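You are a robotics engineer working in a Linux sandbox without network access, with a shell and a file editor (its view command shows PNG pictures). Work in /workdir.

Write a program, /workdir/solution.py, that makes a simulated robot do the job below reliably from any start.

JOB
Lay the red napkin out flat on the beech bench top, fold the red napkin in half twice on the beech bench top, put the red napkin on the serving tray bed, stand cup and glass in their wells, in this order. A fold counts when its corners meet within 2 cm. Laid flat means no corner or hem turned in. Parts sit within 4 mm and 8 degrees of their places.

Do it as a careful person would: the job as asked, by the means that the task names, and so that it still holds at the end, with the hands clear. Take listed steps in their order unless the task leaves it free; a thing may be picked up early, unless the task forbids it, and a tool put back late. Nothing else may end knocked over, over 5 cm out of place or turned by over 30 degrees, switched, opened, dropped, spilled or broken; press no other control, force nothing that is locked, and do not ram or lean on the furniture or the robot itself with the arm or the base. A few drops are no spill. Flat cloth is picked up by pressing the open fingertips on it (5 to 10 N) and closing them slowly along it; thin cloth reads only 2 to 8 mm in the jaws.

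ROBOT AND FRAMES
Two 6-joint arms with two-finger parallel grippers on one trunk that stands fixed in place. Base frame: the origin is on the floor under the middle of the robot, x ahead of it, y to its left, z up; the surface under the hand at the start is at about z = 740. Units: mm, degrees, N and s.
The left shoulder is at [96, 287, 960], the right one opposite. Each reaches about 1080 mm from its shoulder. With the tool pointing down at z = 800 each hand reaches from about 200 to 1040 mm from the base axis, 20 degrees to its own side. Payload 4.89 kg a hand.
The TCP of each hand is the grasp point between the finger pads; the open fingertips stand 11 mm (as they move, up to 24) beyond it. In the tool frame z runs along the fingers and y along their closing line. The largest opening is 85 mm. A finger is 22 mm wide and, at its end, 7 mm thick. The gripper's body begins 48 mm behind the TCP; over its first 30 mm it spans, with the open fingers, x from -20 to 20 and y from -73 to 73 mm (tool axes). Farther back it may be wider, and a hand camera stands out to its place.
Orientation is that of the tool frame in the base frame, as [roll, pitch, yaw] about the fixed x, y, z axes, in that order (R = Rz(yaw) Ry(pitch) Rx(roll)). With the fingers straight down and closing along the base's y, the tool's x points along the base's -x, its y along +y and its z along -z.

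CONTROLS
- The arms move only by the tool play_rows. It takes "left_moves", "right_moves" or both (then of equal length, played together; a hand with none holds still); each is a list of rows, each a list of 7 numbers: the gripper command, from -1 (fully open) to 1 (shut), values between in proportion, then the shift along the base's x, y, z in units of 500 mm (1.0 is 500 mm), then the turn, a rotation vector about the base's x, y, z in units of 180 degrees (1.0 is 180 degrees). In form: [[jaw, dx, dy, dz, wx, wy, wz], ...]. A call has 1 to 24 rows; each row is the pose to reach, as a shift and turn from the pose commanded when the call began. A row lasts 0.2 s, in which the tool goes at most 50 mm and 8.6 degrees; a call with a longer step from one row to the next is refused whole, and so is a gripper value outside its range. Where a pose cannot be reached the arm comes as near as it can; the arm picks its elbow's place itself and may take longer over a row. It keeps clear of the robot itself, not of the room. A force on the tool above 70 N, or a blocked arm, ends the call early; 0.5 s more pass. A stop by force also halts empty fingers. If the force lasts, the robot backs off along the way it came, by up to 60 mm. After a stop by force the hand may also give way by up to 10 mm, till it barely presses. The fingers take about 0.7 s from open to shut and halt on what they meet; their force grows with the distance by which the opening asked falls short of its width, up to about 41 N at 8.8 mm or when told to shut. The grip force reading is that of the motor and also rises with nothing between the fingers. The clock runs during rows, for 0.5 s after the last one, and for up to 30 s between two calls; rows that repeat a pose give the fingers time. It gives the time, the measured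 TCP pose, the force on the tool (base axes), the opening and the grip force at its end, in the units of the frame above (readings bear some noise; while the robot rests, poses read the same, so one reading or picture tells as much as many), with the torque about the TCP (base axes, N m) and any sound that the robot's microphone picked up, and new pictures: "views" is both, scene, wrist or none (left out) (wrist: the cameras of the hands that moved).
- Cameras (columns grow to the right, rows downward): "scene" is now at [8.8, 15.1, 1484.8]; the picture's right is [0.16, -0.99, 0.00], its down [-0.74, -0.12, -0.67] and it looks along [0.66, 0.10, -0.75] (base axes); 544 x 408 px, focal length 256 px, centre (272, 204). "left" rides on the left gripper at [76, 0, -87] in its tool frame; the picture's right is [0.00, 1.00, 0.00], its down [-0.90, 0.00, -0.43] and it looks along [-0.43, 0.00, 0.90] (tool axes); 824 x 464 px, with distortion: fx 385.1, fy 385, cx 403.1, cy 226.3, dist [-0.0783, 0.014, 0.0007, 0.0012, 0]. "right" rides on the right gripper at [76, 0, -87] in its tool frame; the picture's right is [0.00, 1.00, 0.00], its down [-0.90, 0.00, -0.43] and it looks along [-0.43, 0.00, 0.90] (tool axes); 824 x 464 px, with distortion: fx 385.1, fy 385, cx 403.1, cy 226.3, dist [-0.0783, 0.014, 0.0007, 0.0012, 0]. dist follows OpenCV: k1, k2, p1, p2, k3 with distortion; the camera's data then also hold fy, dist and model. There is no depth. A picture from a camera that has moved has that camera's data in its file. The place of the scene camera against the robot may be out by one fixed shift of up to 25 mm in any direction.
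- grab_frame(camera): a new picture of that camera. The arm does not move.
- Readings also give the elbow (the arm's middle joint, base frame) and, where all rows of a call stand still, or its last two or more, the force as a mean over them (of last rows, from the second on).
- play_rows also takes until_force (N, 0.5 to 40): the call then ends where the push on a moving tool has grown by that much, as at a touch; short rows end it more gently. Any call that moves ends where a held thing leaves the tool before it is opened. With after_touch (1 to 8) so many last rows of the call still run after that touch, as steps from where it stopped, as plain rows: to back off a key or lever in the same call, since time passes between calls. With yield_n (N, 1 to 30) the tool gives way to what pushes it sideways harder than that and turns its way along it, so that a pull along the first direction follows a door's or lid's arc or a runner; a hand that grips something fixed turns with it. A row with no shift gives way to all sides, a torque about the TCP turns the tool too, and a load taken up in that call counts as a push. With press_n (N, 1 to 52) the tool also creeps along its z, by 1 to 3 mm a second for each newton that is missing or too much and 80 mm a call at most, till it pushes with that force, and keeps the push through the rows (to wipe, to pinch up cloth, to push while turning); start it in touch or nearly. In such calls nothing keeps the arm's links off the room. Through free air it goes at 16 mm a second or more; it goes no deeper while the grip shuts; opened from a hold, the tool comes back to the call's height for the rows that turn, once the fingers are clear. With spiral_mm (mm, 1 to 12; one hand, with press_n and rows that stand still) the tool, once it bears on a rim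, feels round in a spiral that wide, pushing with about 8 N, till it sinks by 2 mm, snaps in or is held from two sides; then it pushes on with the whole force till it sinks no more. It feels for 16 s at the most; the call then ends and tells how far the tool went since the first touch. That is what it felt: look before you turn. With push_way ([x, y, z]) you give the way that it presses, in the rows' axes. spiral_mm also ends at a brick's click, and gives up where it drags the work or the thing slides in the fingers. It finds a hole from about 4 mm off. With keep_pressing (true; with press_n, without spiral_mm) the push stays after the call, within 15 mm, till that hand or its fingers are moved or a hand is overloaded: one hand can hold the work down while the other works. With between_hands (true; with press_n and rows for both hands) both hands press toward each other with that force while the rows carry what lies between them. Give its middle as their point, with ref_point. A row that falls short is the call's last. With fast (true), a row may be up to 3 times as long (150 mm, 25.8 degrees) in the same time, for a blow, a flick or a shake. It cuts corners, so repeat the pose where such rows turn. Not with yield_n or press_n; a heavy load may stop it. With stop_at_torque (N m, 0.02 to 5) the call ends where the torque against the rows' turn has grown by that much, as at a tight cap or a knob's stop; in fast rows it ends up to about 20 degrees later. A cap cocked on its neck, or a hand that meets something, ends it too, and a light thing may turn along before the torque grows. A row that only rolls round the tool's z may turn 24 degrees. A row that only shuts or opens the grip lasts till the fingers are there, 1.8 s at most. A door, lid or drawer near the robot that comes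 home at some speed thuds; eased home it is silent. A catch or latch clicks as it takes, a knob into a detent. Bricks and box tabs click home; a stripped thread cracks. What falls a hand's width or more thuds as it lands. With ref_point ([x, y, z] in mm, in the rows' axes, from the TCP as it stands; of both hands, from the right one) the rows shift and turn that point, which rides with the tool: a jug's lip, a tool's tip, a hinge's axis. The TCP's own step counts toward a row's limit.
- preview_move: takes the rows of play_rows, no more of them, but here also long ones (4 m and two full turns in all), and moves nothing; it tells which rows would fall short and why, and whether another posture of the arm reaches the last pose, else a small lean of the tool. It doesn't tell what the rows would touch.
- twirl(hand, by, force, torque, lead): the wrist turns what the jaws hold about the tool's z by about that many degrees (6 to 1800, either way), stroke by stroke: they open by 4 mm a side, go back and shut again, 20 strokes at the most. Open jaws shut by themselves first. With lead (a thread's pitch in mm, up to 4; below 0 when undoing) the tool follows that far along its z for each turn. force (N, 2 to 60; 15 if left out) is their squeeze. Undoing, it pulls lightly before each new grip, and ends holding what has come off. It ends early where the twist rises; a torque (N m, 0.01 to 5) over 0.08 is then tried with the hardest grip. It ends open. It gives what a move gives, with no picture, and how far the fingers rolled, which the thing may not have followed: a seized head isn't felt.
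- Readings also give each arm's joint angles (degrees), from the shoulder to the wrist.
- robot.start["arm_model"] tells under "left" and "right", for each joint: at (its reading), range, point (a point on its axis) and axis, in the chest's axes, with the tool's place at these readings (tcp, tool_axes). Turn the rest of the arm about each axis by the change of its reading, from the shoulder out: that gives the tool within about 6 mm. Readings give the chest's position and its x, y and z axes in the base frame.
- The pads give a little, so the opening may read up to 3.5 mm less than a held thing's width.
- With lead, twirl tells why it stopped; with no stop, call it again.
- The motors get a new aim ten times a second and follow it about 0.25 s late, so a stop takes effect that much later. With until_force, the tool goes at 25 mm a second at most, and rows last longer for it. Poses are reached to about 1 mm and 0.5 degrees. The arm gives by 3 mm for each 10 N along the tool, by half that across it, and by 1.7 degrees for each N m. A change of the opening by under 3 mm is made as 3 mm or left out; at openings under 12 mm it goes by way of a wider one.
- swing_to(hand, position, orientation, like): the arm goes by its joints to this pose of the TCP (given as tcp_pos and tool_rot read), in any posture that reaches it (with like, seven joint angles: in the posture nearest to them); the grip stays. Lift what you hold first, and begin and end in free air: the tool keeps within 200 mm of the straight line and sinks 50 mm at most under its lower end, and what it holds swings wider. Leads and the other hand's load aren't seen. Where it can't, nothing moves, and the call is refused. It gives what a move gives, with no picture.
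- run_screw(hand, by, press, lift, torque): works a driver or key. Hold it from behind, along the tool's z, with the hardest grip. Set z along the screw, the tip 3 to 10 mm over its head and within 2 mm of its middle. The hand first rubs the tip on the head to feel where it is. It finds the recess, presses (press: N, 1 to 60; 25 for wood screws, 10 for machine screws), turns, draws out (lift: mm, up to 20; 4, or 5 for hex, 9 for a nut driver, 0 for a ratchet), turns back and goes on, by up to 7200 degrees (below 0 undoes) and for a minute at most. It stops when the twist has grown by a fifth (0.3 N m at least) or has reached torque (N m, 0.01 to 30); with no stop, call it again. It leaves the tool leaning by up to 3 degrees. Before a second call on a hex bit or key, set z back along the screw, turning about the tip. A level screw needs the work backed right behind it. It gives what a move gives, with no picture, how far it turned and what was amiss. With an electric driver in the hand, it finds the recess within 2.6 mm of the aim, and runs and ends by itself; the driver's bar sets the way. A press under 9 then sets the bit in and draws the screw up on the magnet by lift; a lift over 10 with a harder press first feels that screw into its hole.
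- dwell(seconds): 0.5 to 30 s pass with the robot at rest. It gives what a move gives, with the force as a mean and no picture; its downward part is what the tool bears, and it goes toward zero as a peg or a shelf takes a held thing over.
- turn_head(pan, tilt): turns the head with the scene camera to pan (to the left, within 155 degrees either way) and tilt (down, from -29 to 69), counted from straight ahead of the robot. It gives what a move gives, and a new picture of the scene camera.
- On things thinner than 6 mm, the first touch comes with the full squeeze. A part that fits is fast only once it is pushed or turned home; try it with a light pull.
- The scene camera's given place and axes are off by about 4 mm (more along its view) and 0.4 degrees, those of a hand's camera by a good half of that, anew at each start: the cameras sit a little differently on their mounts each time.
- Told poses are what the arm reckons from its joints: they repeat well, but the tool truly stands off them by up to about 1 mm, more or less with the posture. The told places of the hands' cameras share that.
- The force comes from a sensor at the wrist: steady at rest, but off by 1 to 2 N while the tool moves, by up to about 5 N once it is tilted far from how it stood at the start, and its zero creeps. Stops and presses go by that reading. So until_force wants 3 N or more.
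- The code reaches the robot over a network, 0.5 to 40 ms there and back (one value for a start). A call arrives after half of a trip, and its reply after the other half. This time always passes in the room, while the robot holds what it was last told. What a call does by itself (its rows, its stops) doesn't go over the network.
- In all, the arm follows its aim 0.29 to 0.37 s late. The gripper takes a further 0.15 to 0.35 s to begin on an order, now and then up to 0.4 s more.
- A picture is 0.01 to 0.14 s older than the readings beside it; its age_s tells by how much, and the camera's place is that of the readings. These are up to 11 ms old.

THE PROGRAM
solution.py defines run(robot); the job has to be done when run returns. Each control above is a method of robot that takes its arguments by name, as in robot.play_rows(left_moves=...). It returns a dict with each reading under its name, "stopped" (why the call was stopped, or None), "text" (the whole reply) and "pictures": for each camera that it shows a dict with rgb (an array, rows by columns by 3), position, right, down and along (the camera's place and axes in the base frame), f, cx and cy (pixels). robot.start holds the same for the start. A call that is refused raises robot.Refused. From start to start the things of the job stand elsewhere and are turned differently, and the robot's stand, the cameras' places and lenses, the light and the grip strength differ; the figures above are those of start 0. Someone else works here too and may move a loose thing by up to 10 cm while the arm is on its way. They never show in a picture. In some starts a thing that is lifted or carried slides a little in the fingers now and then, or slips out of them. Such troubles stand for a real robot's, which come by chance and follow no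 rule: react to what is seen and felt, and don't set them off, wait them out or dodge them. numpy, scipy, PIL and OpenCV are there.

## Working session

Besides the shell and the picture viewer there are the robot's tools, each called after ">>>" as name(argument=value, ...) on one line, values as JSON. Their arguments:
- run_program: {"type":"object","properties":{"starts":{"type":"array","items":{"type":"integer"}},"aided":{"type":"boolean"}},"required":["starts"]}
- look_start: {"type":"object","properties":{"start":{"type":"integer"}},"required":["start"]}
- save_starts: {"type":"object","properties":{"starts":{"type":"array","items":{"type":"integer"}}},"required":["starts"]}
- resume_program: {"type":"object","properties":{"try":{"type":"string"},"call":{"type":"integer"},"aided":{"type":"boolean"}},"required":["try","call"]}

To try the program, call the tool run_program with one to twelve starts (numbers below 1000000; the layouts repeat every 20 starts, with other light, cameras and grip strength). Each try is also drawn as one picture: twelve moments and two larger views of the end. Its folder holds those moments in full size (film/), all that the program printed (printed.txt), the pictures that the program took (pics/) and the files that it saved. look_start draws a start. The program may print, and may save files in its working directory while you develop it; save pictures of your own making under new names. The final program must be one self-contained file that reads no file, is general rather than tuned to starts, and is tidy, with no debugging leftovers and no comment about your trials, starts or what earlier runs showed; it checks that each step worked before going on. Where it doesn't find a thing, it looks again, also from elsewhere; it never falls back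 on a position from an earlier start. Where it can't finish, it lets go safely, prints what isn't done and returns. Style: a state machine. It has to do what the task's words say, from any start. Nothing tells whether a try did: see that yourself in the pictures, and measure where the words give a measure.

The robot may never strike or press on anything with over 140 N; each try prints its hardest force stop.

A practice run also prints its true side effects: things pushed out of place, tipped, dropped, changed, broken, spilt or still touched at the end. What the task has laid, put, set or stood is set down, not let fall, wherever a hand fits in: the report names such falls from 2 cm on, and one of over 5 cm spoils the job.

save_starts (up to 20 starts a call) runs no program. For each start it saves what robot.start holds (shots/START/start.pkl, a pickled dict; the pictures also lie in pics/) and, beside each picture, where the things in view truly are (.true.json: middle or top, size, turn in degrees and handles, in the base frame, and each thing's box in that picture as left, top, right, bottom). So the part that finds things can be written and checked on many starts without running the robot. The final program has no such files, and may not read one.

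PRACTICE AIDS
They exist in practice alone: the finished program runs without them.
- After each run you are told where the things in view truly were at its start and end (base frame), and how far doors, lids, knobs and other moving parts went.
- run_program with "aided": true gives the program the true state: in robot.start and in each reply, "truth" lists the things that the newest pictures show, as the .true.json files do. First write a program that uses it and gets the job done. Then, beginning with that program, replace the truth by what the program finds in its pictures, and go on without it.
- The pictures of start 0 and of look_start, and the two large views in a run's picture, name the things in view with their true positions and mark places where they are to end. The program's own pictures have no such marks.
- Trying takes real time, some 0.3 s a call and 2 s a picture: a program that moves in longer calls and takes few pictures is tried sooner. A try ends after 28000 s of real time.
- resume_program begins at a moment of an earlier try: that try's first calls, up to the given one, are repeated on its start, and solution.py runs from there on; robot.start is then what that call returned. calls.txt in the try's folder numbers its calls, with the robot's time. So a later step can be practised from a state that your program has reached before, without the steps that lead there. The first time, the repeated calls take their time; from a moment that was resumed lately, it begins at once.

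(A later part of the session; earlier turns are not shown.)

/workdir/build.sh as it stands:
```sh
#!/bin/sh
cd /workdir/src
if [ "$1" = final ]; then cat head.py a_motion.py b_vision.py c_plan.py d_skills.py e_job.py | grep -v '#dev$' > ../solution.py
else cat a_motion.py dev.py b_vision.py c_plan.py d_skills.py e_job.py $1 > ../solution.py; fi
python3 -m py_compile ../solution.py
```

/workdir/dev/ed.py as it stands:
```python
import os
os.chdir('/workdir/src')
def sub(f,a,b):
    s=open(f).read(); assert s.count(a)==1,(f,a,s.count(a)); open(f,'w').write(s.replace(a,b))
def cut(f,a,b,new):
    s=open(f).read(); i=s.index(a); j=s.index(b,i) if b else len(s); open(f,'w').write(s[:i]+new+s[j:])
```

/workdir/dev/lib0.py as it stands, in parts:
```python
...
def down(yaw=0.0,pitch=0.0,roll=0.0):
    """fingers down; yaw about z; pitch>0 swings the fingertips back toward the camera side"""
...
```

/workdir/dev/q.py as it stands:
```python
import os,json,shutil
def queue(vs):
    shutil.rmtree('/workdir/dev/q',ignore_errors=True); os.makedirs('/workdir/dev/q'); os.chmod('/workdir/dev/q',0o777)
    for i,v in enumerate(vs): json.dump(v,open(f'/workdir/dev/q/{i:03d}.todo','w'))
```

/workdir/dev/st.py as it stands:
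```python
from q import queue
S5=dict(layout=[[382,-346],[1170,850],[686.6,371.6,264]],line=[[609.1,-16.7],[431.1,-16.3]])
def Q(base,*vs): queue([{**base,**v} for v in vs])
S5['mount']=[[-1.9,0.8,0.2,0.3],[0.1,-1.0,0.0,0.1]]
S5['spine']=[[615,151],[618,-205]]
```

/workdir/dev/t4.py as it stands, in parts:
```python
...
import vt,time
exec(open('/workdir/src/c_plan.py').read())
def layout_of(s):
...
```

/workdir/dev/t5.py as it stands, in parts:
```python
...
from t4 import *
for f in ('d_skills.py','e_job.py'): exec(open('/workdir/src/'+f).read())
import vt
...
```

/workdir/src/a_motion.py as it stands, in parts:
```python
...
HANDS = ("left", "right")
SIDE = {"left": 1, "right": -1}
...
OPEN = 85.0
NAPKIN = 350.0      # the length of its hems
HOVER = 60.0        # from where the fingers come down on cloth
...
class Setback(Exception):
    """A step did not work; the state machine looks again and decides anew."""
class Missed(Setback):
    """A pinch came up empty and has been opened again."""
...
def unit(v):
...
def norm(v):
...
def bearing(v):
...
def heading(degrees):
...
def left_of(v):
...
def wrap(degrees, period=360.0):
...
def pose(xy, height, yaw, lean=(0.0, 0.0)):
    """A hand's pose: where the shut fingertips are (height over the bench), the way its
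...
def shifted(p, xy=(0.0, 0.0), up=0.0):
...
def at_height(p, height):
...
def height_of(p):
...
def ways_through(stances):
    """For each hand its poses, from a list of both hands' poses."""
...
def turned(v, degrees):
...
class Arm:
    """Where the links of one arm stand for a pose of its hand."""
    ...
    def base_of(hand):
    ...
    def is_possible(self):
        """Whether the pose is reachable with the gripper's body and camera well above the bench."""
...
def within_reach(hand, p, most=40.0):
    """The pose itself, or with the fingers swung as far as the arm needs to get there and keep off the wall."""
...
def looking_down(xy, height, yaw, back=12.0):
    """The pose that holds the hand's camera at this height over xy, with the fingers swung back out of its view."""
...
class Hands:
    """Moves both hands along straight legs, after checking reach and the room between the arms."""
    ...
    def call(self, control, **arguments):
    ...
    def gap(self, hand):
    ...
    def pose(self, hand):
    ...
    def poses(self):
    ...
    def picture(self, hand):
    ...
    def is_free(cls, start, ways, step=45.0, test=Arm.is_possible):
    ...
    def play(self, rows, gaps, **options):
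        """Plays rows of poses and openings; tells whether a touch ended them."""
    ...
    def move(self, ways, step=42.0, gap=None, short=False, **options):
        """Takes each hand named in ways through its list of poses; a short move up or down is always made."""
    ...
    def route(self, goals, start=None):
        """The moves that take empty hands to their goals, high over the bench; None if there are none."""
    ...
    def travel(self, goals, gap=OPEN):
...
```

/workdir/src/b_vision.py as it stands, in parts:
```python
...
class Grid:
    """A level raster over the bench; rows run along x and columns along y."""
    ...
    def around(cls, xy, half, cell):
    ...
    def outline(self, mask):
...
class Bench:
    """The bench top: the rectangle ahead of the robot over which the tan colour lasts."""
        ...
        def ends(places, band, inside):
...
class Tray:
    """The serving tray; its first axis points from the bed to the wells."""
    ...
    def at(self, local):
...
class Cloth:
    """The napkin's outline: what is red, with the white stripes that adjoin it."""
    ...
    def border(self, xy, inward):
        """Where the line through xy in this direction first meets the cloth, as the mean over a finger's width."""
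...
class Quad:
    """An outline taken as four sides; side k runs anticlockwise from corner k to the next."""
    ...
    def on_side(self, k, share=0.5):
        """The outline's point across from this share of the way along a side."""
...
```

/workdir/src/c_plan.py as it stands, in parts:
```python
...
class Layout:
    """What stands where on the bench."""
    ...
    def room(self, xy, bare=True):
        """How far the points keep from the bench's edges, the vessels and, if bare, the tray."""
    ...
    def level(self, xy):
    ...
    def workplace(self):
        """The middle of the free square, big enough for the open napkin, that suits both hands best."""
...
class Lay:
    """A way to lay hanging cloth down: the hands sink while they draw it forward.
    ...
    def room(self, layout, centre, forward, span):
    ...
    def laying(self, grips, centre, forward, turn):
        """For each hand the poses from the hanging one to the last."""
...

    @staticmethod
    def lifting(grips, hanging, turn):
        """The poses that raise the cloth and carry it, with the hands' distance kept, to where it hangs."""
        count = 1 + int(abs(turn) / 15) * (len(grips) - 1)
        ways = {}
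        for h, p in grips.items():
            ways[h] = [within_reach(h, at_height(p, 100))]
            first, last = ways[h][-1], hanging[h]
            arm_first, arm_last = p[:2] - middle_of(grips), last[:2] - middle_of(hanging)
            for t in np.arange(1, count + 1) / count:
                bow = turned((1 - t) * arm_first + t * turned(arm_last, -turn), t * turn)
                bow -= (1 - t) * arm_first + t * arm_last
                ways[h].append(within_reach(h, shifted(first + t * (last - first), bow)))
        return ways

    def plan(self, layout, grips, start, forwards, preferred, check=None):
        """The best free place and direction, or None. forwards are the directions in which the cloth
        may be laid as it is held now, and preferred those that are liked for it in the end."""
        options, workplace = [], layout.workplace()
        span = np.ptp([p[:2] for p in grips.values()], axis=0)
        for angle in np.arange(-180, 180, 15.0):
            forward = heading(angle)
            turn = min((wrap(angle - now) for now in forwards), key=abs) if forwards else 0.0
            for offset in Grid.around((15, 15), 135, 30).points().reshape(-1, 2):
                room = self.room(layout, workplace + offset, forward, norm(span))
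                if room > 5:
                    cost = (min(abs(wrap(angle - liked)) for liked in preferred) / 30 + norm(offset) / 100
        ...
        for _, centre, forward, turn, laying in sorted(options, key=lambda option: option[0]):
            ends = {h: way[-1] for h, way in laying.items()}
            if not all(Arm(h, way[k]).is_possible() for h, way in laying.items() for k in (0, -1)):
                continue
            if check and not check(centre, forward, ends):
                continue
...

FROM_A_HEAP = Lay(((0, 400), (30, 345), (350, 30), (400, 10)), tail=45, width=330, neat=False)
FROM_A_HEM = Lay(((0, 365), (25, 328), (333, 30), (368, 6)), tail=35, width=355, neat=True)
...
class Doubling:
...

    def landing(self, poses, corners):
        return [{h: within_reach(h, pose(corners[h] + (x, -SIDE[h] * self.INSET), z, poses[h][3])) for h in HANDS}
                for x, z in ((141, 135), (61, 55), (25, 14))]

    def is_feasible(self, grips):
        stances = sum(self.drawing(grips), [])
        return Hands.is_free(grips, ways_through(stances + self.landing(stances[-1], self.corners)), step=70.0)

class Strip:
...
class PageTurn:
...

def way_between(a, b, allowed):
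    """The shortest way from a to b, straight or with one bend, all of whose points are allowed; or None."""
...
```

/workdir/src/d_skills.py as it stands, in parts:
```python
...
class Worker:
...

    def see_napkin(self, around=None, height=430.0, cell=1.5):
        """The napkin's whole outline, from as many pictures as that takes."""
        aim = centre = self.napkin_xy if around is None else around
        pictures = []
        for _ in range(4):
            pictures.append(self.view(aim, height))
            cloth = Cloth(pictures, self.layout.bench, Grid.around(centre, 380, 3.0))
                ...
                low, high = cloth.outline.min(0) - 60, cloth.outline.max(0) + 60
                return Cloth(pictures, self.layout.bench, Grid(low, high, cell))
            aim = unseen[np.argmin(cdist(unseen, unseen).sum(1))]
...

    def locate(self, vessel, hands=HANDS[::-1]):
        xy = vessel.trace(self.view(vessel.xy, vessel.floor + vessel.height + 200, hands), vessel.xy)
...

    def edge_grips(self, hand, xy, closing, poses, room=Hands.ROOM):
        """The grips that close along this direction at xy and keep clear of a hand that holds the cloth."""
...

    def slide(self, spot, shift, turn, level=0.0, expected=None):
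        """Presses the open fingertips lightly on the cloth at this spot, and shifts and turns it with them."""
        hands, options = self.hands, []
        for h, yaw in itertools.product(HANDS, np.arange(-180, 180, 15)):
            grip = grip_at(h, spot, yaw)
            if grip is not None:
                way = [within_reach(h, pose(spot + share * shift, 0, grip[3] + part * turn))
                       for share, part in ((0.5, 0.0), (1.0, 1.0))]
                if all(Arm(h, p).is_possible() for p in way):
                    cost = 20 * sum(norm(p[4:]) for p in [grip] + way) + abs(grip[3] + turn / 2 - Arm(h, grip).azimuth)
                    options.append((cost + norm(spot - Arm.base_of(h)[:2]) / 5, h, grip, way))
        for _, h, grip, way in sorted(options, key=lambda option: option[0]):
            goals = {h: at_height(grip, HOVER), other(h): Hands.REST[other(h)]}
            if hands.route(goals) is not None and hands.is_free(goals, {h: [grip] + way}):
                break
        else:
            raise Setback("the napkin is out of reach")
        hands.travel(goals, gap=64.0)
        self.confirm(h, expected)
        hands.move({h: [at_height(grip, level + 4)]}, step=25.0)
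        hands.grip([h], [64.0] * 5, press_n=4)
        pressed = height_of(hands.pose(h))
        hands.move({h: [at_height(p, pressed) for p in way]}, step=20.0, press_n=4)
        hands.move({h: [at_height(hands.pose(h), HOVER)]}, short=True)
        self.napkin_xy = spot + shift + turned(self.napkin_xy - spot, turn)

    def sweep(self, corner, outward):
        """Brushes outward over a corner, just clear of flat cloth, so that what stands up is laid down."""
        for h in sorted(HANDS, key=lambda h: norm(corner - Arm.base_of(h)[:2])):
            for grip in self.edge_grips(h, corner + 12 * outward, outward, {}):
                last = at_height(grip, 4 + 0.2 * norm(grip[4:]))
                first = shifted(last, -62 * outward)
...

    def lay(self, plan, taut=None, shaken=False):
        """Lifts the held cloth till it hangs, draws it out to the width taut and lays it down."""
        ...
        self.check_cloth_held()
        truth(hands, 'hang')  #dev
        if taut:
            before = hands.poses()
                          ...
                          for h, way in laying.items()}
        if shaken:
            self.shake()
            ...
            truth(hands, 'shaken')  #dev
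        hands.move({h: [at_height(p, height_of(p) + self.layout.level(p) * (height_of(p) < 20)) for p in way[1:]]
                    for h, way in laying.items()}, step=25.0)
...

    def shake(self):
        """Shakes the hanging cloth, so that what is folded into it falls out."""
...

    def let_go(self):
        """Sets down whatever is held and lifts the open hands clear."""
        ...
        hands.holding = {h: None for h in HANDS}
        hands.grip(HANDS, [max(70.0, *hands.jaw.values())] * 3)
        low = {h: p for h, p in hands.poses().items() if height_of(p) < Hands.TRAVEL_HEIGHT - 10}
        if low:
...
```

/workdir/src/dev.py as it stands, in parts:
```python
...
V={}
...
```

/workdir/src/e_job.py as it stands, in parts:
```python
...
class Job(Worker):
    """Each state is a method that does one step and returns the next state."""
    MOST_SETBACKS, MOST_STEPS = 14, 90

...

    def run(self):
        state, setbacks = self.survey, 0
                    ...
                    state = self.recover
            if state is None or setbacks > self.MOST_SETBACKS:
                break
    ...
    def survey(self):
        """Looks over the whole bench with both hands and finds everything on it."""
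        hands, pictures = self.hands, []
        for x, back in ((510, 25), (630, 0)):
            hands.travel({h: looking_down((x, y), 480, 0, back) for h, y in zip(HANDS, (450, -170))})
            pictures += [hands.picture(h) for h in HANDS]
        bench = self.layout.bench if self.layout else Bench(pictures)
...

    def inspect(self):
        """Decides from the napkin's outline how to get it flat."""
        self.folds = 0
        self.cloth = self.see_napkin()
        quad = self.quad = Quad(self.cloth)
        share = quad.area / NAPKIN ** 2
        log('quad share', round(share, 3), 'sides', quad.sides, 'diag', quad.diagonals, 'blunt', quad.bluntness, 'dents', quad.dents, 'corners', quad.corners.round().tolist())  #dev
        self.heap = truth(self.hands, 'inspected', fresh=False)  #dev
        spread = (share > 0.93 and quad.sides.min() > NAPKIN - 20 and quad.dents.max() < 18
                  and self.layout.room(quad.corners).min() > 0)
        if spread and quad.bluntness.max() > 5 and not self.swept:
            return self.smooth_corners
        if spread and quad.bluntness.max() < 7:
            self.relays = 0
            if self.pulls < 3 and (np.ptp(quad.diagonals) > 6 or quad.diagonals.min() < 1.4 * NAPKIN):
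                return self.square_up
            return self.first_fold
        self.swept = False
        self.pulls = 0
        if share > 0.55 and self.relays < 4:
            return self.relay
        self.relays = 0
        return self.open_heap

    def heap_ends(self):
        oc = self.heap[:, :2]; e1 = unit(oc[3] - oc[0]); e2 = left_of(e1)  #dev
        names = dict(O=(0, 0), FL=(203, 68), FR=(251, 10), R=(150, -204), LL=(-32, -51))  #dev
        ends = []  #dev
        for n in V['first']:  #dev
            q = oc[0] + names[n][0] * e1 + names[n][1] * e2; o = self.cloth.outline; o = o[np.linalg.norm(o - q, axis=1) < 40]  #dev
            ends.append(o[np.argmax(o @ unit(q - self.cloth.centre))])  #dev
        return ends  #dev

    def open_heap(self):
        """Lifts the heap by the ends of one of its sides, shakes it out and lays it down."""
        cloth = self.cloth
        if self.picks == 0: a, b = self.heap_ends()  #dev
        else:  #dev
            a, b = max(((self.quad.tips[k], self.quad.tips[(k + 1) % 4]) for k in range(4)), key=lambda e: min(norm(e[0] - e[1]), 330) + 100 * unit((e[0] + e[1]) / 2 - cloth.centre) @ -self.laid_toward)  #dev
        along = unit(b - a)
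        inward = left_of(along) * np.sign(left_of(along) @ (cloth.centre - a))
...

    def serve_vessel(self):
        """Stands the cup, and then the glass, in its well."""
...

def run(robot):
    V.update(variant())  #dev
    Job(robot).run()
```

```bash
cd /workdir; grep -h "glass score" runs/072_start*/log.txt | awk '{printf "%s/%s ",$3,$4}'; echo; grep -h -m4 "glass score\|^layout\|SETBACK" runs/072_start6/log.txt | cut -c1-200; cd dev; cat > p2.py <<'E'
from ed import *
sub('c_plan.py','''    def landing(self, poses, corners):
        return [{h: within_reach(h, pose(corners[h] + (x, -SIDE[h] * self.INSET), z, poses[h][3])) for h in HANDS}
                for x, z in ((141, 135), (61, 55), (25, 14))]
''','''    def landing(self, poses, corners):
        """The stances that bring the held corners down on the free ones, without stretching the hem."""
        excess = (corners["left"] - corners["right"] - poses["left"][:2] + poses["right"][:2])[1]
        inset = max(self.INSET, excess / 2 - 5)
        return [{h: within_reach(h, pose(corners[h] + (x, -SIDE[h] * inset), z, poses[h][3])) for h in HANDS}
                for x, z in ((141, 135), (61, 55), (25, 14))]
''')
sub('c_plan.py','''FROM_A_HEAP = ''','''FROM_A_TIP = Lay(((0, 510), (30, 460), (430, 30), (480, 10)), tail=45, width=220, neat=False)
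FROM_A_HEAP = ''')
sub('c_plan.py','''            ends = {h: way[-1] for h, way in laying.items()}
''','')
sub('c_plan.py','check(centre, forward, ends)','check(centre, forward)')
sub('c_plan.py','''def way_between(''','''def hem_grips(quad, k, extra=(0.0, 0.0)):
    """Pairs of grips on side k of the napkin, a little way in from its corners."""
    shares = ((42 + extra[0]) / quad.sides[k], 1 - (42 + extra[1]) / quad.sides[k])
    return pairs_of_grips(*[quad.on_side(k, share) + 12 * left_of(quad.along(k)) for share in shares])[:4]


def way_between(''')
f='d_skills.py'
sub(f,'def see_napkin(self, around=None, height=430.0, cell=1.5):','def see_napkin(self, height=430.0, cell=1.5, level=2.0):')
sub(f,'aim = centre = self.napkin_xy if around is None else around','aim = centre = self.napkin_xy')
sub(f,'for _ in range(4):\n            pictures.append','for _ in range(5):\n            pictures.append')
sub(f,'Grid(low, high, cell))','Grid(low, high, cell), level)')
sub(f,'''    def locate(self, vessel''','''    def see_corner(self, hand, near, first, second):
        """The corner that should lie near this point, in a picture from where the hand stands."""
        cloth = Cloth([self.hands.picture(hand)], self.layout.bench, Grid.around(near, 90, 1.0), 1.0)
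        corner = cloth.corner(near, np.asarray(first), np.asarray(second))
        log('  corner', hand, corner, corner - near)  #dev
        if norm(corner - near) > 55:
            raise Setback("a corner of the napkin is not where it should be")
        return corner

    def locate(self, vessel''')
cut(f,'    def edge_grips(','    def slide(','''    @staticmethod
    def single_grips(xy, closing):
        """Hands, with their grips, whose jaws close along this direction at xy; the easiest first."""
        grips = [(h, grip_at(h, xy, bearing(closing) + turn)) for h in HANDS for turn in (90, -90)]
        return sorted(((h, p) for h, p in grips if p is not None), key=lambda grip: (
            abs(Arm(*grip).roll) + 5 * norm(grip[1][4:]) + norm(xy - Arm.base_of(grip[0])[:2])))

    def press(self, grips, opening, level=0.0, expected=None, force=4.0):
        """Sets the fingertips on the cloth and tells at what height they bear on it."""
        hands = self.hands
        hands.travel({**Hands.REST, **{h: at_height(p, HOVER) for h, p in grips.items()}}, gap=opening)
        self.confirm(list(grips)[-1], expected)
        hands.move({h: [at_height(p, level + 6 - 8 * (opening / OPEN) ** 2)] for h, p in grips.items()},
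                   step=25.0, short=True)
        hands.grip(grips, [opening] * 5, press_n=force)
        return np.mean([height_of(hands.pose(h)) for h in grips])

    def push(self, stances, opening, step, level=0.0, expected=None):
        """Presses the open fingertips lightly on the cloth and takes it along through the stances."""
        hands = self.hands
        height = self.press(stances[0], opening, level, expected)
        ways = {h: [at_height(p, height) for p in way] for h, way in ways_through(stances[1:]).items()}
        hands.move(ways, step=step, short=True, press_n=4)
        hands.move({h: [at_height(hands.pose(h), HOVER)] for h in ways}, short=True)

''')
cut(f,'    def slide(','    def lay(','''    def slide(self, spot, shift, turn, level=0.0, expected=None):
        """Shifts and turns the cloth with one hand that presses on this spot."""
        hands, options = self.hands, []
        for h, yaw in itertools.product(HANDS, np.arange(-180, 180, 15)):
            grip = grip_at(h, spot, yaw)
            if grip is not None:
                way = [grip] + [within_reach(h, pose(spot + share * shift, 0, grip[3] + part * turn))
                                for share, part in ((0.5, 0.0), (1.0, 1.0))]
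                if all(Arm(h, p).is_possible() for p in way):
                    cost = 20 * sum(norm(p[4:]) for p in way) + abs(grip[3] + turn / 2 - Arm(h, grip).azimuth)
                    options.append((cost + norm(spot - Arm.base_of(h)[:2]) / 5, h, way))
        for _, h, way in sorted(options, key=lambda option: option[0]):
            goals = {**Hands.REST, h: at_height(way[0], HOVER)}
            if hands.route(goals) is not None and hands.is_free(goals, {h: way}):
                self.push([{h: p} for p in way], 64.0, np.clip(norm(shift) / 4, 4, 20), level, expected)
                self.napkin_xy = spot + shift + turned(self.napkin_xy - spot, turn)
                return
        raise Setback("the napkin is out of reach")

    def sweep(self, corner, outward):
        """Brushes outward over a corner, just clear of flat cloth, so that what stands up is laid down."""
        for h, grip in self.single_grips(corner + 12 * outward, outward):
            last = at_height(grip, 4 + 0.2 * norm(grip[4:]))
            first = shifted(last, -62 * outward)
            if self.hands.route({h: at_height(first, HOVER)}) is not None:
                self.hands.travel({h: at_height(first, HOVER)}, gap=0.0)
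                self.hands.move({h: [first]}, step=25.0)
                self.hands.move({h: [last, at_height(last, 30)]}, step=10.0)
                return

''')
sub(f,'def lay(self, plan, taut=None, shaken=False):','def lay(self, plan, taut=None):')
cut(f,'        if shaken:','        hands.move({h: [at_height(p, height_of(p) + self.layout','')
sub(f,"        truth(hands, 'hang')  #dev\n",'')
cut(f,'    def shake(self):','    def let_go(','')
sub(f,'''        hands.grip(HANDS, [max(70.0, *hands.jaw.values())] * 3)
''','''        poses = hands.poses()
        hands.play({h: [p] * 3 for h, p in poses.items()},
                   {h: [max(hands.jaw[h], 16.0 if norm(p[4:]) > 30 else 60.0)] * 3 for h, p in poses.items()})
''')
sub(f,'for h, p in hands.poses().items() if height_of(p) < Hands.TRAVEL_HEIGHT - 10}','for h, p in poses.items() if height_of(p) < Hands.TRAVEL_HEIGHT - 10}')

f='e_job.py'
cut(f,'    MOST_SETBACKS, MOST_STEPS','    def run(self):','''    MOST_SETBACKS, MOST_STEPS, MOST_SECONDS = 14, 120, 2400

    def __init__(self, robot):
        super().__init__(robot)
        self.calibrated = set()
        self.surveys = self.picks = self.relays = self.mends = self.folds = self.nudges = 0
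        self.swept = self.napkin_served = False
        self.cloth = self.quad = self.doubling = self.strip_goal = self.page = None
        self.closed_corner = heading(0)

''')
sub(f,'if state is None or setbacks > self.MOST_SETBACKS:','if state is None or setbacks > self.MOST_SETBACKS or self.hands.reading["time_s"] > self.MOST_SECONDS:')
sub(f,'''        """Looks over the whole bench with both hands and finds everything on it."""
        hands, pictures = self.hands, []
        for x, back in ((510, 25), (630, 0)):
            hands.travel({h: looking_down((x, y), 480, 0, back) for h, y in zip(HANDS, (450, -170))})
''','''        """Looks over the whole bench with both hands, each time from other places, and finds everything on it."""
        hands, pictures = self.hands, []
        ahead, *sides = ((0, 450, -170), (30, 350, -230), (-20, 410, -100))[self.surveys % 3]
        self.surveys += 1
        for x, back in ((510 + ahead, 25), (630 + ahead, 0)):
            hands.travel({h: looking_down((x, y), 480, 0, back) for h, y in zip(HANDS, sides)})
''')
cut(f,'    def inspect(self):','    def serve_vessel(self):','''    def inspect(self):
        """Decides from the napkin's outline whether it lies flat, and else how to get it so."""
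        self.folds = 0
        self.cloth = self.see_napkin()
        quad = self.quad = Quad(self.cloth)
        share, shortest, bluntest = quad.area / NAPKIN ** 2, quad.sides.min(), quad.bluntness.max()
        log('quad share', round(share, 3), 'sides', quad.sides, 'diag', quad.diagonals, 'blunt', quad.bluntness, 'dents', quad.dents, 'corners', quad.corners.round().tolist())  #dev
        truth(self.hands, 'inspected')  #dev
        swept, self.swept = self.swept, False
        if share > 0.95 and quad.dents.max() < 24 and self.layout.room(quad.corners).min() > 0:
            slack = min(self.mends, 4)
            if share > 0.98 - 0.004 * slack and shortest > NAPKIN - 18 - 3 * slack and bluntest < 7.5 + slack:
                return self.first_fold
            if bluntest > 7.5 and not swept:
                return self.smooth_corners
            self.mends += 1
        if share > 0.55 and self.relays < 6:
            return self.relay
        self.relays = 0
        return self.open_heap

    def open_heap(self):
        """Lifts the heap by the ends of one of its sides, first that with a loose flap, and lays it down."""
        cloth, tips = self.cloth, self.quad.tips
        flap = cloth.flap() if self.picks == 0 else None
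        a, b = flap or max(zip(tips, np.roll(tips, -1, 0)), key=lambda ends: (
            min(norm(ends[0] - ends[1]), 330) - 100 * unit(np.mean(ends, axis=0) - cloth.centre) @ self.laid_toward))
        if norm(b - a) < (175 if flap else 205):
            return self.draw_out
        along = unit(b - a)
        inward = left_of(along) * np.sign(left_of(along) @ (cloth.centre - a))
        points = [cloth.border(end + way * 24 * along, inward) + 13 * inward for end, way in ((a, 1), (b, -1))]
        if flap:
            points[0] = a - 18 * cloth.outward(a)
        upright = [grips for grips in pairs_of_grips(*points) if max(norm(p[4:]) for p in grips.values()) < 9]
        grips, plan = self.plan_pair(upright[:4], lambda grips: FROM_A_HEAP.plan(
            self.layout, grips, grips, [bearing(inward), bearing(-inward)], [0, 180]))
        if plan is None:
            shift, turn = self.layout.workplace() - cloth.centre, wrap(90 - bearing(along), 180)
            if norm(shift) < 40 and abs(turn) < 20:
                return self.draw_out
            self.slide(cloth.centre + 30 * unit(shift), shift, turn, self.layout.level(cloth.centre), cloth)
            return self.inspect
        log('heap ends', a, b, plan.centre, bearing(plan.forward), bearing(-inward))  #dev
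        self.pinch(grips, 42, expected=cloth)
        self.picks += 1
        self.lay(plan, taut=NAPKIN - 15 if flap else None)
        self.release(HANDS, 46)
        return self.inspect

    def draw_out(self):
        """Lifts a small heap with one hand, a folded one by its open corner, and lays it down at full length."""
        cloth = self.cloth
        tip = cloth.outline[np.argmin(cloth.outline @ self.closed_corner)]
        outward = cloth.outward(tip)
        self.picks += 1
        self.closed_corner = turned(self.closed_corner, 90)
        for h, grip in self.single_grips(tip - 30 * outward, left_of(outward)):
            start = {**Hands.REST, h: at_height(grip, HOVER)}
            plan = FROM_A_TIP.plan(self.layout, {h: grip}, start, None, [90, -90])
            if plan and self.hands.route(start) is not None:
                self.hands.travel(start)
                self.pinch({h: grip}, 40, expected=cloth)
                self.lay(plan)
                self.release([h], 46)
                self.laid_toward = np.zeros(2)
                return self.inspect
        raise Setback("no way to lift the napkin")

    def relay(self):
        """Takes the best hem, rather the one that trailed last, and lays the napkin down afresh, the same side up."""
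        quad = self.quad
        flaws = quad.bluntness + np.roll(quad.bluntness, -1) + quad.dents / 2 + np.abs(quad.sides - NAPKIN) / 3
        flaws -= [20 * left_of(quad.along(k)) @ self.laid_toward for k in range(4)]

        def near_hem_in_reach(centre, forward):
            inward = heading(wrap(bearing(forward), 90))
            options = pairs_of_grips(*[centre - 175 * inward + way * 135 * left_of(inward) for way in (1, -1)])
            return bool(options) and max(norm(p[4:]) for p in options[0].values()) < 9

        for k in np.argsort(flaws):
            options = hem_grips(quad, k, np.roll(np.maximum(quad.bluntness - 4, 0), -k))
            grips, plan = self.plan_pair(options, lambda grips: FROM_A_HEM.plan(
                self.layout, grips, grips, [bearing(quad.along(k)) - 90], [0, 180], near_hem_in_reach))
            if plan:
                log('relay side', k, flaws, plan.centre, bearing(plan.forward))  #dev
                self.pinch(grips, 40, expected=self.cloth)
                self.relays += 1
                self.lay(plan, taut=norm(grips["left"][:2] - grips["right"][:2]) + NAPKIN + 2 - quad.sides[k])
                self.release(HANDS, 40)
                return self.inspect
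        return self.open_heap

    def smooth_corners(self):
        self.swept = True
        for corner in self.quad.corners[self.quad.bluntness > 7.5]:
            self.sweep(corner, unit(corner - self.quad.centre))
        return self.inspect

    # --- folding

    def first_fold(self):
        """Takes the near hem and doubles the napkin."""
        hands, quad = self.hands, self.quad
        self.doubling, self.strip_goal = plan_folds(self.layout)
        near = int(np.argmax([left_of(quad.along(k))[0] for k in range(4)]))
        grips, feasible = self.plan_pair(hem_grips(quad, near), self.doubling.is_feasible)
        if not feasible:
            return self.relay
        log('F1 plan', self.doubling.hem, self.strip_goal.hand, self.strip_goal.near_open, grips)  #dev
        self.pinch(grips, 40, expected=self.cloth)
        lifting, drawing = self.doubling.drawing(grips)
        hands.move(ways_through(lifting), step=35.0)
        hands.call("dwell", seconds=1.5)
        self.check_cloth_held()
        truth(hands, 'hang')  #dev
        self.napkin_xy, self.laid_toward = self.doubling.hem + (NAPKIN / 4, 0), heading(0)
        hands.move(ways_through(drawing), step=25.0)
        self.check_cloth_held()
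        truth(hands, 'drawn')  #dev
        corners = {h: self.see_corner(h, self.doubling.corners[h], (1, 0), (0, -SIDE[h])) for h in HANDS}
        landing = self.doubling.landing(hands.poses(), corners)
        hands.move(ways_through(landing[:-1]), step=20.0)
        hands.move(ways_through(landing[-1:]), step=12.0)
        self.check_cloth_held()
        hands.holding = {h: None for h in HANDS}
        hands.play({h: [shifted(p, up=z) for z in (0, 0, 0, 0, 20, 45)] for h, p in landing[-1].items()},
                   {h: [12, 20, 30, 30, 30, 30] for h in HANDS})
        self.folds, self.nudges = 1, 0
        return self.check_first_fold

    def check_first_fold(self):
        """Layers that are out of line make the strip longer or wider. A good one goes to the bench's edge."""
        edge = self.layout.bench.low[0]
        self.cloth = self.see_napkin(height=380.0, cell=1.0)
        quad = Quad(self.cloth)
        strip = Strip.seen(self.strip_goal.hand, quad, edge)
        self.page = PageTurn(strip, edge)
        log('fold1 lengths', strip.lengths, 'widths', strip.widths, 'share', round(quad.area / NAPKIN ** 2, 3), 'blunt', quad.bluntness, 'dents', quad.dents, 'corners', strip.corners.round().tolist(), 'overhang', round(self.page.overhang), 'slant', round(bearing(strip.along)))  #dev
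        truth(self.hands, 'FOLD1')  #dev
        if (np.abs(strip.lengths - NAPKIN - 4).max() > 22 or np.abs(strip.widths - NAPKIN / 2).max() > 15
                or self.nudges > 4):
            print("check_first_fold: the corners do not meet")
            return self.inspect
        if self.page.is_feasible():
            return self.take_corner
        self.nudges += 1
        self.push(strip.sliding(self.strip_goal)[0], 76.0, 14.0, expected=self.cloth)
        self.napkin_xy = self.strip_goal.centre
        return self.check_first_fold

    def take_corner(self):
        """Slips one finger under the corner that hangs over the edge, and closes the other on it."""
        hands, page = self.hands, self.page
        hand, approach = page.hand, page.approach()
        hands.travel({hand: approach[0], page.helper: at_height(page.pinch, 100)}, gap=page.GAP)
        self.confirm(page.helper, self.cloth)
        self.nudges += 1
        hands.move({hand: approach[1:2]}, short=True)
        if hands.move({hand: approach[2:]}, step=6.0, short=True, until_force=8):
            self.layout.bench.low[0] -= 4
            hands.move({hand: [shifted(hands.pose(hand), (-6, 0)), page.jaws(55, -20), approach[0]]}, short=True)
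            raise Missed("the fingers met the bench's edge")
        hands.picture(hand)  #dev
        hands.play({hand: [page.jaws(0, *step) for step in page.CLOSING]}, {hand: [gap for _, gap in page.CLOSING]})
        show(hands, 'pinched')  #dev
        if hands.gap(hand) < 1.0:
            hands.move({hand: [page.jaws(0, 5)] * 2 + approach[1::-1]}, gap=page.GAP, short=True)
            raise Missed("the fingers closed on nothing")
        hands.holding[hand] = "napkin"
        truth(hands, 'corner')  #dev
        hands.move({hand: [page.held()[hand]]}, short=True)
        return self.second_fold

    def second_fold(self):
        """Pinches the fold with the other hand and turns the near half over onto the far one."""
        hands, page = self.hands, self.page
        self.pinch({page.helper: page.pinch}, 44, force=6.0)
        truth(hands, 'both')  #dev
        stances = page.turning(hands.poses())
        hands.move(ways_through(stances[:-1]), step=25.0, short=True)
        truth(hands, 'near')  #dev
        [hands.picture(h) for h in HANDS]  #dev
        hands.move(ways_through(stances[-1:]), step=12.0, short=True)
        truth(hands, 'down')  #dev
        self.check_cloth_held()
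        hands.holding = {h: None for h in HANDS}
        corner, fold = stances[-1][page.hand], stances[-1][page.helper]
        hands.play({page.hand: [shifted(corner, up=z) for z in (1, 3, 4, 4)], page.helper: [shifted(fold, up=4)] * 4},
                   {page.hand: [14] * 4, page.helper: [30] * 4})
        hands.move({page.hand: [shifted(corner, -back * unit(corner[4:]), z) for back, z in ((36, 8), (56, 70))],
                    page.helper: [shifted(fold, up=z) for z in (40, 90)]}, step=12.0, short=True)
        self.napkin_xy = page.strip.centre + NAPKIN / 4 * page.strip.along
        self.folds, self.nudges, self.closed_corner = 2, 0, unit(page.strip.across - page.strip.along)
        return self.check_second_fold

    def see_square(self, level):
        """Looks at the folded napkin and tells whether it is a square no larger than its layers in line make it."""
        self.cloth = self.see_napkin(height=320.0, cell=1.0, level=level + 3)
        quad = self.quad = Quad(self.cloth)
        log('fold2 sides', quad.sides, 'share', round(quad.area / NAPKIN ** 2, 3), 'blunt', quad.bluntness, 'dents', quad.dents, 'corners', quad.corners.round().tolist())  #dev
        truth(self.hands, 'SERVED' if level else 'FOLD2')  #dev
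        return np.abs(quad.sides - NAPKIN / 2).max() < V.get('tol', 35)

    def check_second_fold(self):
        if self.see_square(0.0):
            if V.get('iron') and not self.nudges:  #dev
                self.nudges = 1; tip = self.quad.tips[np.argmin(self.quad.corners @ self.closed_corner)]  #dev
                h, p = self.single_grips(tip + 16 * self.closed_corner, self.closed_corner)[0]  #dev
                self.press({h: p}, 8., 4., force=V['iron']); self.hands.move({h: [at_height(p, HOVER)]}, short=True)  #dev
                return self.check_second_fold  #dev
            return self.serve_napkin
        print("check_second_fold: the corners do not meet")
        return self.inspect

    # --- serving

    def serve_napkin(self):
        """Draws the folded napkin onto the tray's bed by its closed corner, once that points toward the tray."""
        hands, quad = self.hands, self.quad
        self.locate_tray()
        k = int(np.argmax(quad.corners @ self.closed_corner))
        facing = unit(quad.corner(k) - quad.centre)
        spot = quad.tips[k] - 22 * facing
        grip, way = plan_tow(self.layout, spot, quad.centre, V.get('most_turn', 130))
        if grip is None:
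            centre, direction = tow_start(self.layout, quad.centre, bearing(facing))
            turn = wrap(direction - bearing(facing))
            log('pre-turn', centre - quad.centre, turn)  #dev
            self.slide(quad.centre, centre - quad.centre, turn, self.layout.level(quad.centre) / 2 + 4, self.cloth)
            self.closed_corner = heading(direction)
            return self.check_second_fold
        log('tow', len(way), 'turn', round(way[-1][3] - grip[3]))  #dev
        hands.travel({**Hands.REST, "left": at_height(grip, Hands.TRAVEL_HEIGHT)})
        self.pinch({"left": grip}, 56, expected=self.cloth)
        try:
            hands.move({"left": way}, step=25.0)
        finally:
            self.closed_corner = turned(facing, hands.pose("left")[3] - grip[3])
        self.check_cloth_held()
        self.release(["left"], 56)
        self.napkin_xy, self.nudges = self.layout.tray.at(Tray.BED), 0
        return self.check_served

    def check_served(self):
        """Nudges the napkin until it lies square in the middle of the bed."""
        if not self.see_square(Tray.FLOOR):
            print("check_served: the napkin has come undone")
            return self.inspect
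        tray, quad = self.layout.tray, self.quad
        centre, _, yaw = cv2.minAreaRect(np.float32(self.cloth.outline))
        shift, turn = tray.at(Tray.BED) - centre, wrap(tray.yaw - yaw, 90)
        log('served off', shift, 'turn', round(turn, 1))  #dev
        if norm(shift) > 70:
            return self.serve_napkin
        if (norm(shift) > 3 or abs(turn) > 4) and self.nudges < 3:
            self.nudges += 1
            self.slide(np.array(centre), shift, turn, Tray.FLOOR + 4, self.cloth)
            self.closed_corner = turned(self.closed_corner, turn)
            return self.check_served
        self.napkin_served = True
        return self.serve_vessel

''')
s=open('c_plan.py').read()+'''

def plan_tow(layout, spot, centre, most_turn):
    """The left hand's grip at this spot of the folded napkin and its way to the tray; twice None without one."""
    for (fingers, turns), side in itertools.product(tow_ways(layout, spot, centre), (0, 180)):
        grip = grip_at("left", spot, bearing(spot - centre) + side)
        if grip is not None and np.abs(np.diff(turns)).sum() < most_turn:
            way = [within_reach("left", pose(xy, 32, grip[3] + turn)) for xy, turn in zip(fingers, turns)]
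            way = way[:-2] + [at_height(way[-2], 26), at_height(way[-1], 16)]
            if Hands.is_free({**Hands.REST, "left": grip}, {"left": way}):
                return grip, way
    return None, None


def tow_start(layout, centre, direction):
    """A free place near the folded napkin, and a direction for its closed corner, from which a short tow is possible."""
    options = []
    for offset, turn in itertools.product(Grid.around((25, 25), 175, 50).points().reshape(-1, 2), (0, 30, -30)):
        place = centre + offset
        toward = bearing(layout.tray.at(Tray.BED) - place) + turn
        if layout.room(place) > 135:
            options.append((norm(offset) + abs(turn) + abs(wrap(toward - direction)) / 2, place, toward))
    for _, place, toward in sorted(options, key=lambda option: option[0])[:40]:
        if plan_tow(layout, place + 100 * heading(toward), place, 100)[0] is not None:
            return place, toward
    raise Setback("no way onto the tray")
'''
open('c_plan.py','w').write(s)
E
python3 p2.py; cat > t14.py <<'E'
from t4 import *
for s in range(20):
    t0=time.time(); L,th=layout_of(s); Arm.walls=L.bench.high
    d,g=plan_folds(L); c=(g.centre+(g.far_open+g.far_fold)/2)/2; f=unit(g.across-g.along)
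    gr,w=plan_tow(L,c+100*f,c,130); out=[s,g.hand]
    if gr is None:
        p,t=tow_start(L,c,bearing(f)); out+=['pre',(p-c).round(),round(wrap(t-bearing(f)))]; gr,w=plan_tow(L,p+100*heading(t),p,130)
    print(*out,'turn',round(w[-1][3]-gr[3]),round(np.abs(np.diff([p[3] for p in w])).sum()),'len',round(np.linalg.norm(np.diff(np.array(w)[:,:2],axis=0),axis=1).sum()),'lean',round(max(norm(p[4:]) for p in w)),'cpu',round(time.time()-t0,1))
E
python3 t14.py
```

```text
0.208/0.067 0.224/0.059 0.178/0.068 0.232/0.058 0.226/0.055 0.23/0.053 0.295/0.062 0.195/0.059 0.048/0.048 0.05/0.046 0.099/0.052 0.28/0.053 0.196/0.09 0.249/0.061 
  glass score 0.048 0.048
SETBACK the glass was not found
  glass score 0.05 0.046
SETBACK the glass was not found
0 right turn -26 28 len 441 lean 0 cpu 0.1
1 left pre [0. 0.] -170 turn -11 33 len 333 lean 0 cpu 0.7
2 right turn -51 67 len 700 lean 8 cpu 0.1
3 right turn -26 54 len 326 lean 0 cpu 0.1
4 right turn 11 80 len 568 lean 0 cpu 0.1
5 right turn -68 68 len 486 lean 0 cpu 0.1
6 right turn -71 71 len 425 lean 0 cpu 0.1
7 right turn -41 48 len 648 lean 0 cpu 0.1
8 left pre [0. 0.] 173 turn 35 96 len 403 lean 0 cpu 0.5
9 right turn -40 40 len 543 lean 12 cpu 0.1
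10 right turn -73 93 len 397 lean 0 cpu 0.2
11 left pre [0. 0.] -149 turn -71 85 len 408 lean 0 cpu 0.8
12 right turn -19 124 len 482 lean 0 cpu 0.1
13 right turn -8 86 len 465 lean 0 cpu 0.1
14 right turn -89 104 len 459 lean 0 cpu 0.1
15 right turn 1 92 len 407 lean 0 cpu 0.1
16 right turn -26 45 len 423 lean 0 cpu 0.1
17 right turn -41 41 len 376 lean 0 cpu 0.1
18 left pre [0. 0.] -156 turn 20 58 len 365 lean 0 cpu 0.8
19 right turn -62 62 len 501 lean 0 cpu 0.1
```

```bash
cd /workdir; grep -n "def run" -A14 src/x_r.py | head -30; grep -h "^layout" runs/072_start5/log.txt | head -1; grep -h "^tray" runs/072_start5/log.txt | head -1;  cd dev; python3 - <<'E'
from ed import *
sub('d_skills.py','level + 6 - 8 *','level + 4 - 8 *')
sub('d_skills.py','[opening] * 5, press_n=force)\n        return','[opening] * 7, press_n=force)\n        return')
open('x_go.py','w').write('''
def run(robot):
    V.update(variant()); J=Job(robot); low,high,tr=V['layout']
    b=Bench.__new__(Bench); b.low,b.high=np.array(low,float),np.array(high,float); Arm.walls=b.high
    J.layout=Layout(b,Tray(tr[:2],tr[2]),(J.cup,J.glass)); J.calibrated=set(HANDS)
    for v,xy in zip(J.layout.vessels,V['vessels']): v.xy=np.array(xy,float); v.parked=True
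    for h,m in zip(HANDS,V['mount']): J.hands.mounting[h]=np.r_[m[:2],np.radians(m[2:])]
    J.napkin_xy=np.array(V['at'],float); J.picks=1; J.folds=V.get('folds',0); J.doubling,J.strip_goal=plan_folds(J.layout)
    if 'cc' in V: J.closed_corner=heading(V['cc'])
    J.run(getattr(J,V.get('from','look_at_napkin')))
''')
sub('e_job.py','''    def run(self):
        state, setbacks = self.survey, 0''','''    def run(self, state):
        setbacks = 0''')
sub('e_job.py','''    Job(robot).run()''','''    job = Job(robot)
    job.run(job.survey)''')
E
grep -h "gripped\|touched" ../runs/072_start5/log.txt | cut -c1-110 | tail -5
```

```text
36:def run(robot):
37-    V.update(variant()); E=Exp(robot); E.setup(*V.get('layout',[(435,-295),(1225,895),(673,481,253)]))
38-    try: experiment(E,E.hands)
39-    except Setback as e: log('SETBACK',e,'END')
40-    pass
41-def stretch(E,a,b,amount,press=4):
42-    H=E.hands
43-    for grips in pairs_of_grips(a,b):
44-        hover={h:at_height(p,HOVER) for h,p in grips.items()}
45-        if H.route(hover) is None: continue
46-        H.travel(hover,gap=0.0); H.move({h:[at_height(p,4)] for h,p in grips.items()},step=25.0)
47-        H.grip(HANDS,[0]*5,press_n=press); w=unit(grips['left'][:2]-grips['right'][:2])
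48-        H.move({h:[shifted(p,SIDE[h]*w*amount/2)] for h,p in H.poses().items()},step=2.0,press_n=press)
49-        log('stretch',round(amount),'F',((H.force('right')[:2]-H.force('left')[:2])@w/2).round(1)); E.oc('held')
50-        H.move({h:[at_height(p,HOVER)] for h,p in H.poses().items()}); return
layout [ 382. -346.] [1170.  850.] [686. 374.] 264 [482.5 -68.5] [ 535.  -266.5] [ 780. -206.] [602. -26.]
tray [686.6 371.6] -95.7 [array([733.5, 247.3]), array([616. , 259.1])]
gripped cup t 60.6 | l [487.7, -79.5, 766.9, 0.0, 0.4, 0.1] F[-0.4, -0.1, 0.6] gap 55.2 ff 20.1 | r [430.5, -4
touched True 0.2 carrying -0.6 t 72.5 | l [442.4, 463.9, 767.2, 39.8, 0.1, 0.1] F[-0.3, 0.3, 1.3] gap 55.2 ff 
gripped glass t 91.3 | l [536.8, -266.6, 787.8, -45.2, -0.0, -0.0] F[0.3, 0.0, 0.4] gap 50.4 ff 17.8 | r [430.
touched True -2.2 carrying -0.1 t 116.1 | l [442.5, 613.7, 785.8, 21.2, 0.1, 0.1] F[0.1, 0.3, 1.1] gap 49.5 ff
```

```bash
cd /workdir; ./build.sh x_go.py; cd dev; cat >> st.py <<'E'
G5=dict(layout=S5['layout'],mount=S5['mount'],vessels=[[442.4,463.9],[442.5,613.7]],at=[587,-22],limit=600,setbacks=2)
E
python3 -c "
from st import *
Q(G5,dict(iron=12,stop='serve_vessel'))"
```

```text
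(no output)
```

>>> resume_program(try="072_start5", call=112, aided=true)

```text
start 5: the program ran to its end; ended at 470 s after 152 calls; force stops 1, the hardest at 70 N; side effects: none; picture: runs/097_start5/film.png
truly, at the start (base frame, mm): red napkin middle [772.0, -211.0, 748.0], its own corners [[718.0, -84.0, 741.0], [820.0, -265.0, 754.0], [783.0, -164.0, 754.0], [899.0, -204.0, 749.0]], 36% lying open; beech bench top top [780.0, 250.0, 740.0], turned 90.0 degrees; serving tray bed top [693.0, 411.0, 746.0], turned 174.0 degrees; serving tray middle [689.0, 369.0, 747.0], turned 174.0 degrees; orange demitasse cup middle [476.0, -78.0, 767.0], turned -5.0 degrees; small water glass middle [536.0, -266.0, 778.0], turned 125.0 degrees; almond cookie box middle [485.0, -420.0, 759.0], turned -3.0 degrees; sugar cube box middle [608.0, -470.0, 755.0], turned -87.0 degrees; shipping label middle [725.0, -475.0, 815.0], turned -90.0 degrees; ground coffee pack middle [485.0, -515.0, 760.0], turned 2.0 degrees
truly, at the end (base frame, mm): red napkin middle [702.0, 412.0, 750.0], its own corners [[600.0, 329.0, 747.0], [615.0, 315.0, 747.0], [616.0, 339.0, 747.0], [619.0, 344.0, 746.0]], 26% lying open; beech bench top top [780.0, 250.0, 740.0], turned 90.0 degrees; serving tray bed top [693.0, 411.0, 746.0], turned 174.0 degrees; serving tray middle [689.0, 369.0, 747.0], turned 174.0 degrees; orange demitasse cup middle [433.0, 457.0, 767.0], turned 34.0 degrees; small water glass middle [441.0, 614.0, 778.0], turned -174.0 degrees; ground coffee pack middle [485.0, -515.0, 760.0], turned 2.0 degrees; almond cookie box middle [485.0, -420.0, 759.0], turned -3.0 degrees; sugar cube box middle [608.0, -470.0, 755.0], turned -87.0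 degrees; brown carton left bottom flap middle [468.0, -665.0, 748.0], turned to 0.0 degrees (shut 90.0, open 0.0); shipping label middle [725.0, -475.0, 815.0], turned -90.0 degrees; brown carton left wall middle [550.0, -665.0, 748.0], turned to 2.0 degrees (shut 90.0, open 0.0); brown carton front bottom flap middle [464.0, -695.0, 742.0], turned to 0.0 degrees (shut 90.0, open 0.0); brown carton middle [550.0, -695.0, 742.0], turned -90.0 degrees; brown carton left top flap middle [632.0, -665.0, 748.0], turned to 0.0 degrees (shut 90.0, open 0.0); label feeder middle [755.0, -475.0, 777.0], turned -90.0 degrees
truly, parts that move: brown carton left wall turns from 90 (shut) to 0 (open) degrees: 2 at the start, 2 to 2 on the way, 2 at the end; brown carton left top flap turns from 90 (shut) to 0 (open) degrees: 0 at the start, 0 to 0 on the way, 0 at the end; brown carton left bottom flap turns from 90 (shut) to 0 (open) degrees: 0 at the start, 0 to 0 on the way, 0 at the end; brown carton front bottom flap turns from 90 (shut) to 0 (open) degrees: 0 at the start, 0 to 0 on the way, 0 at the end
check_served: stopped: stopped in row 2 (left hand): the force on the tool passed its limit at 70 N (the readings are from after the stop); the commanded pose is now the measured one
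serve_napkin: no way onto the tray
serve_napkin: no way onto the tray
Not done: put the napkin on the tray; stand the cup in its well; stand the glass in its well
```

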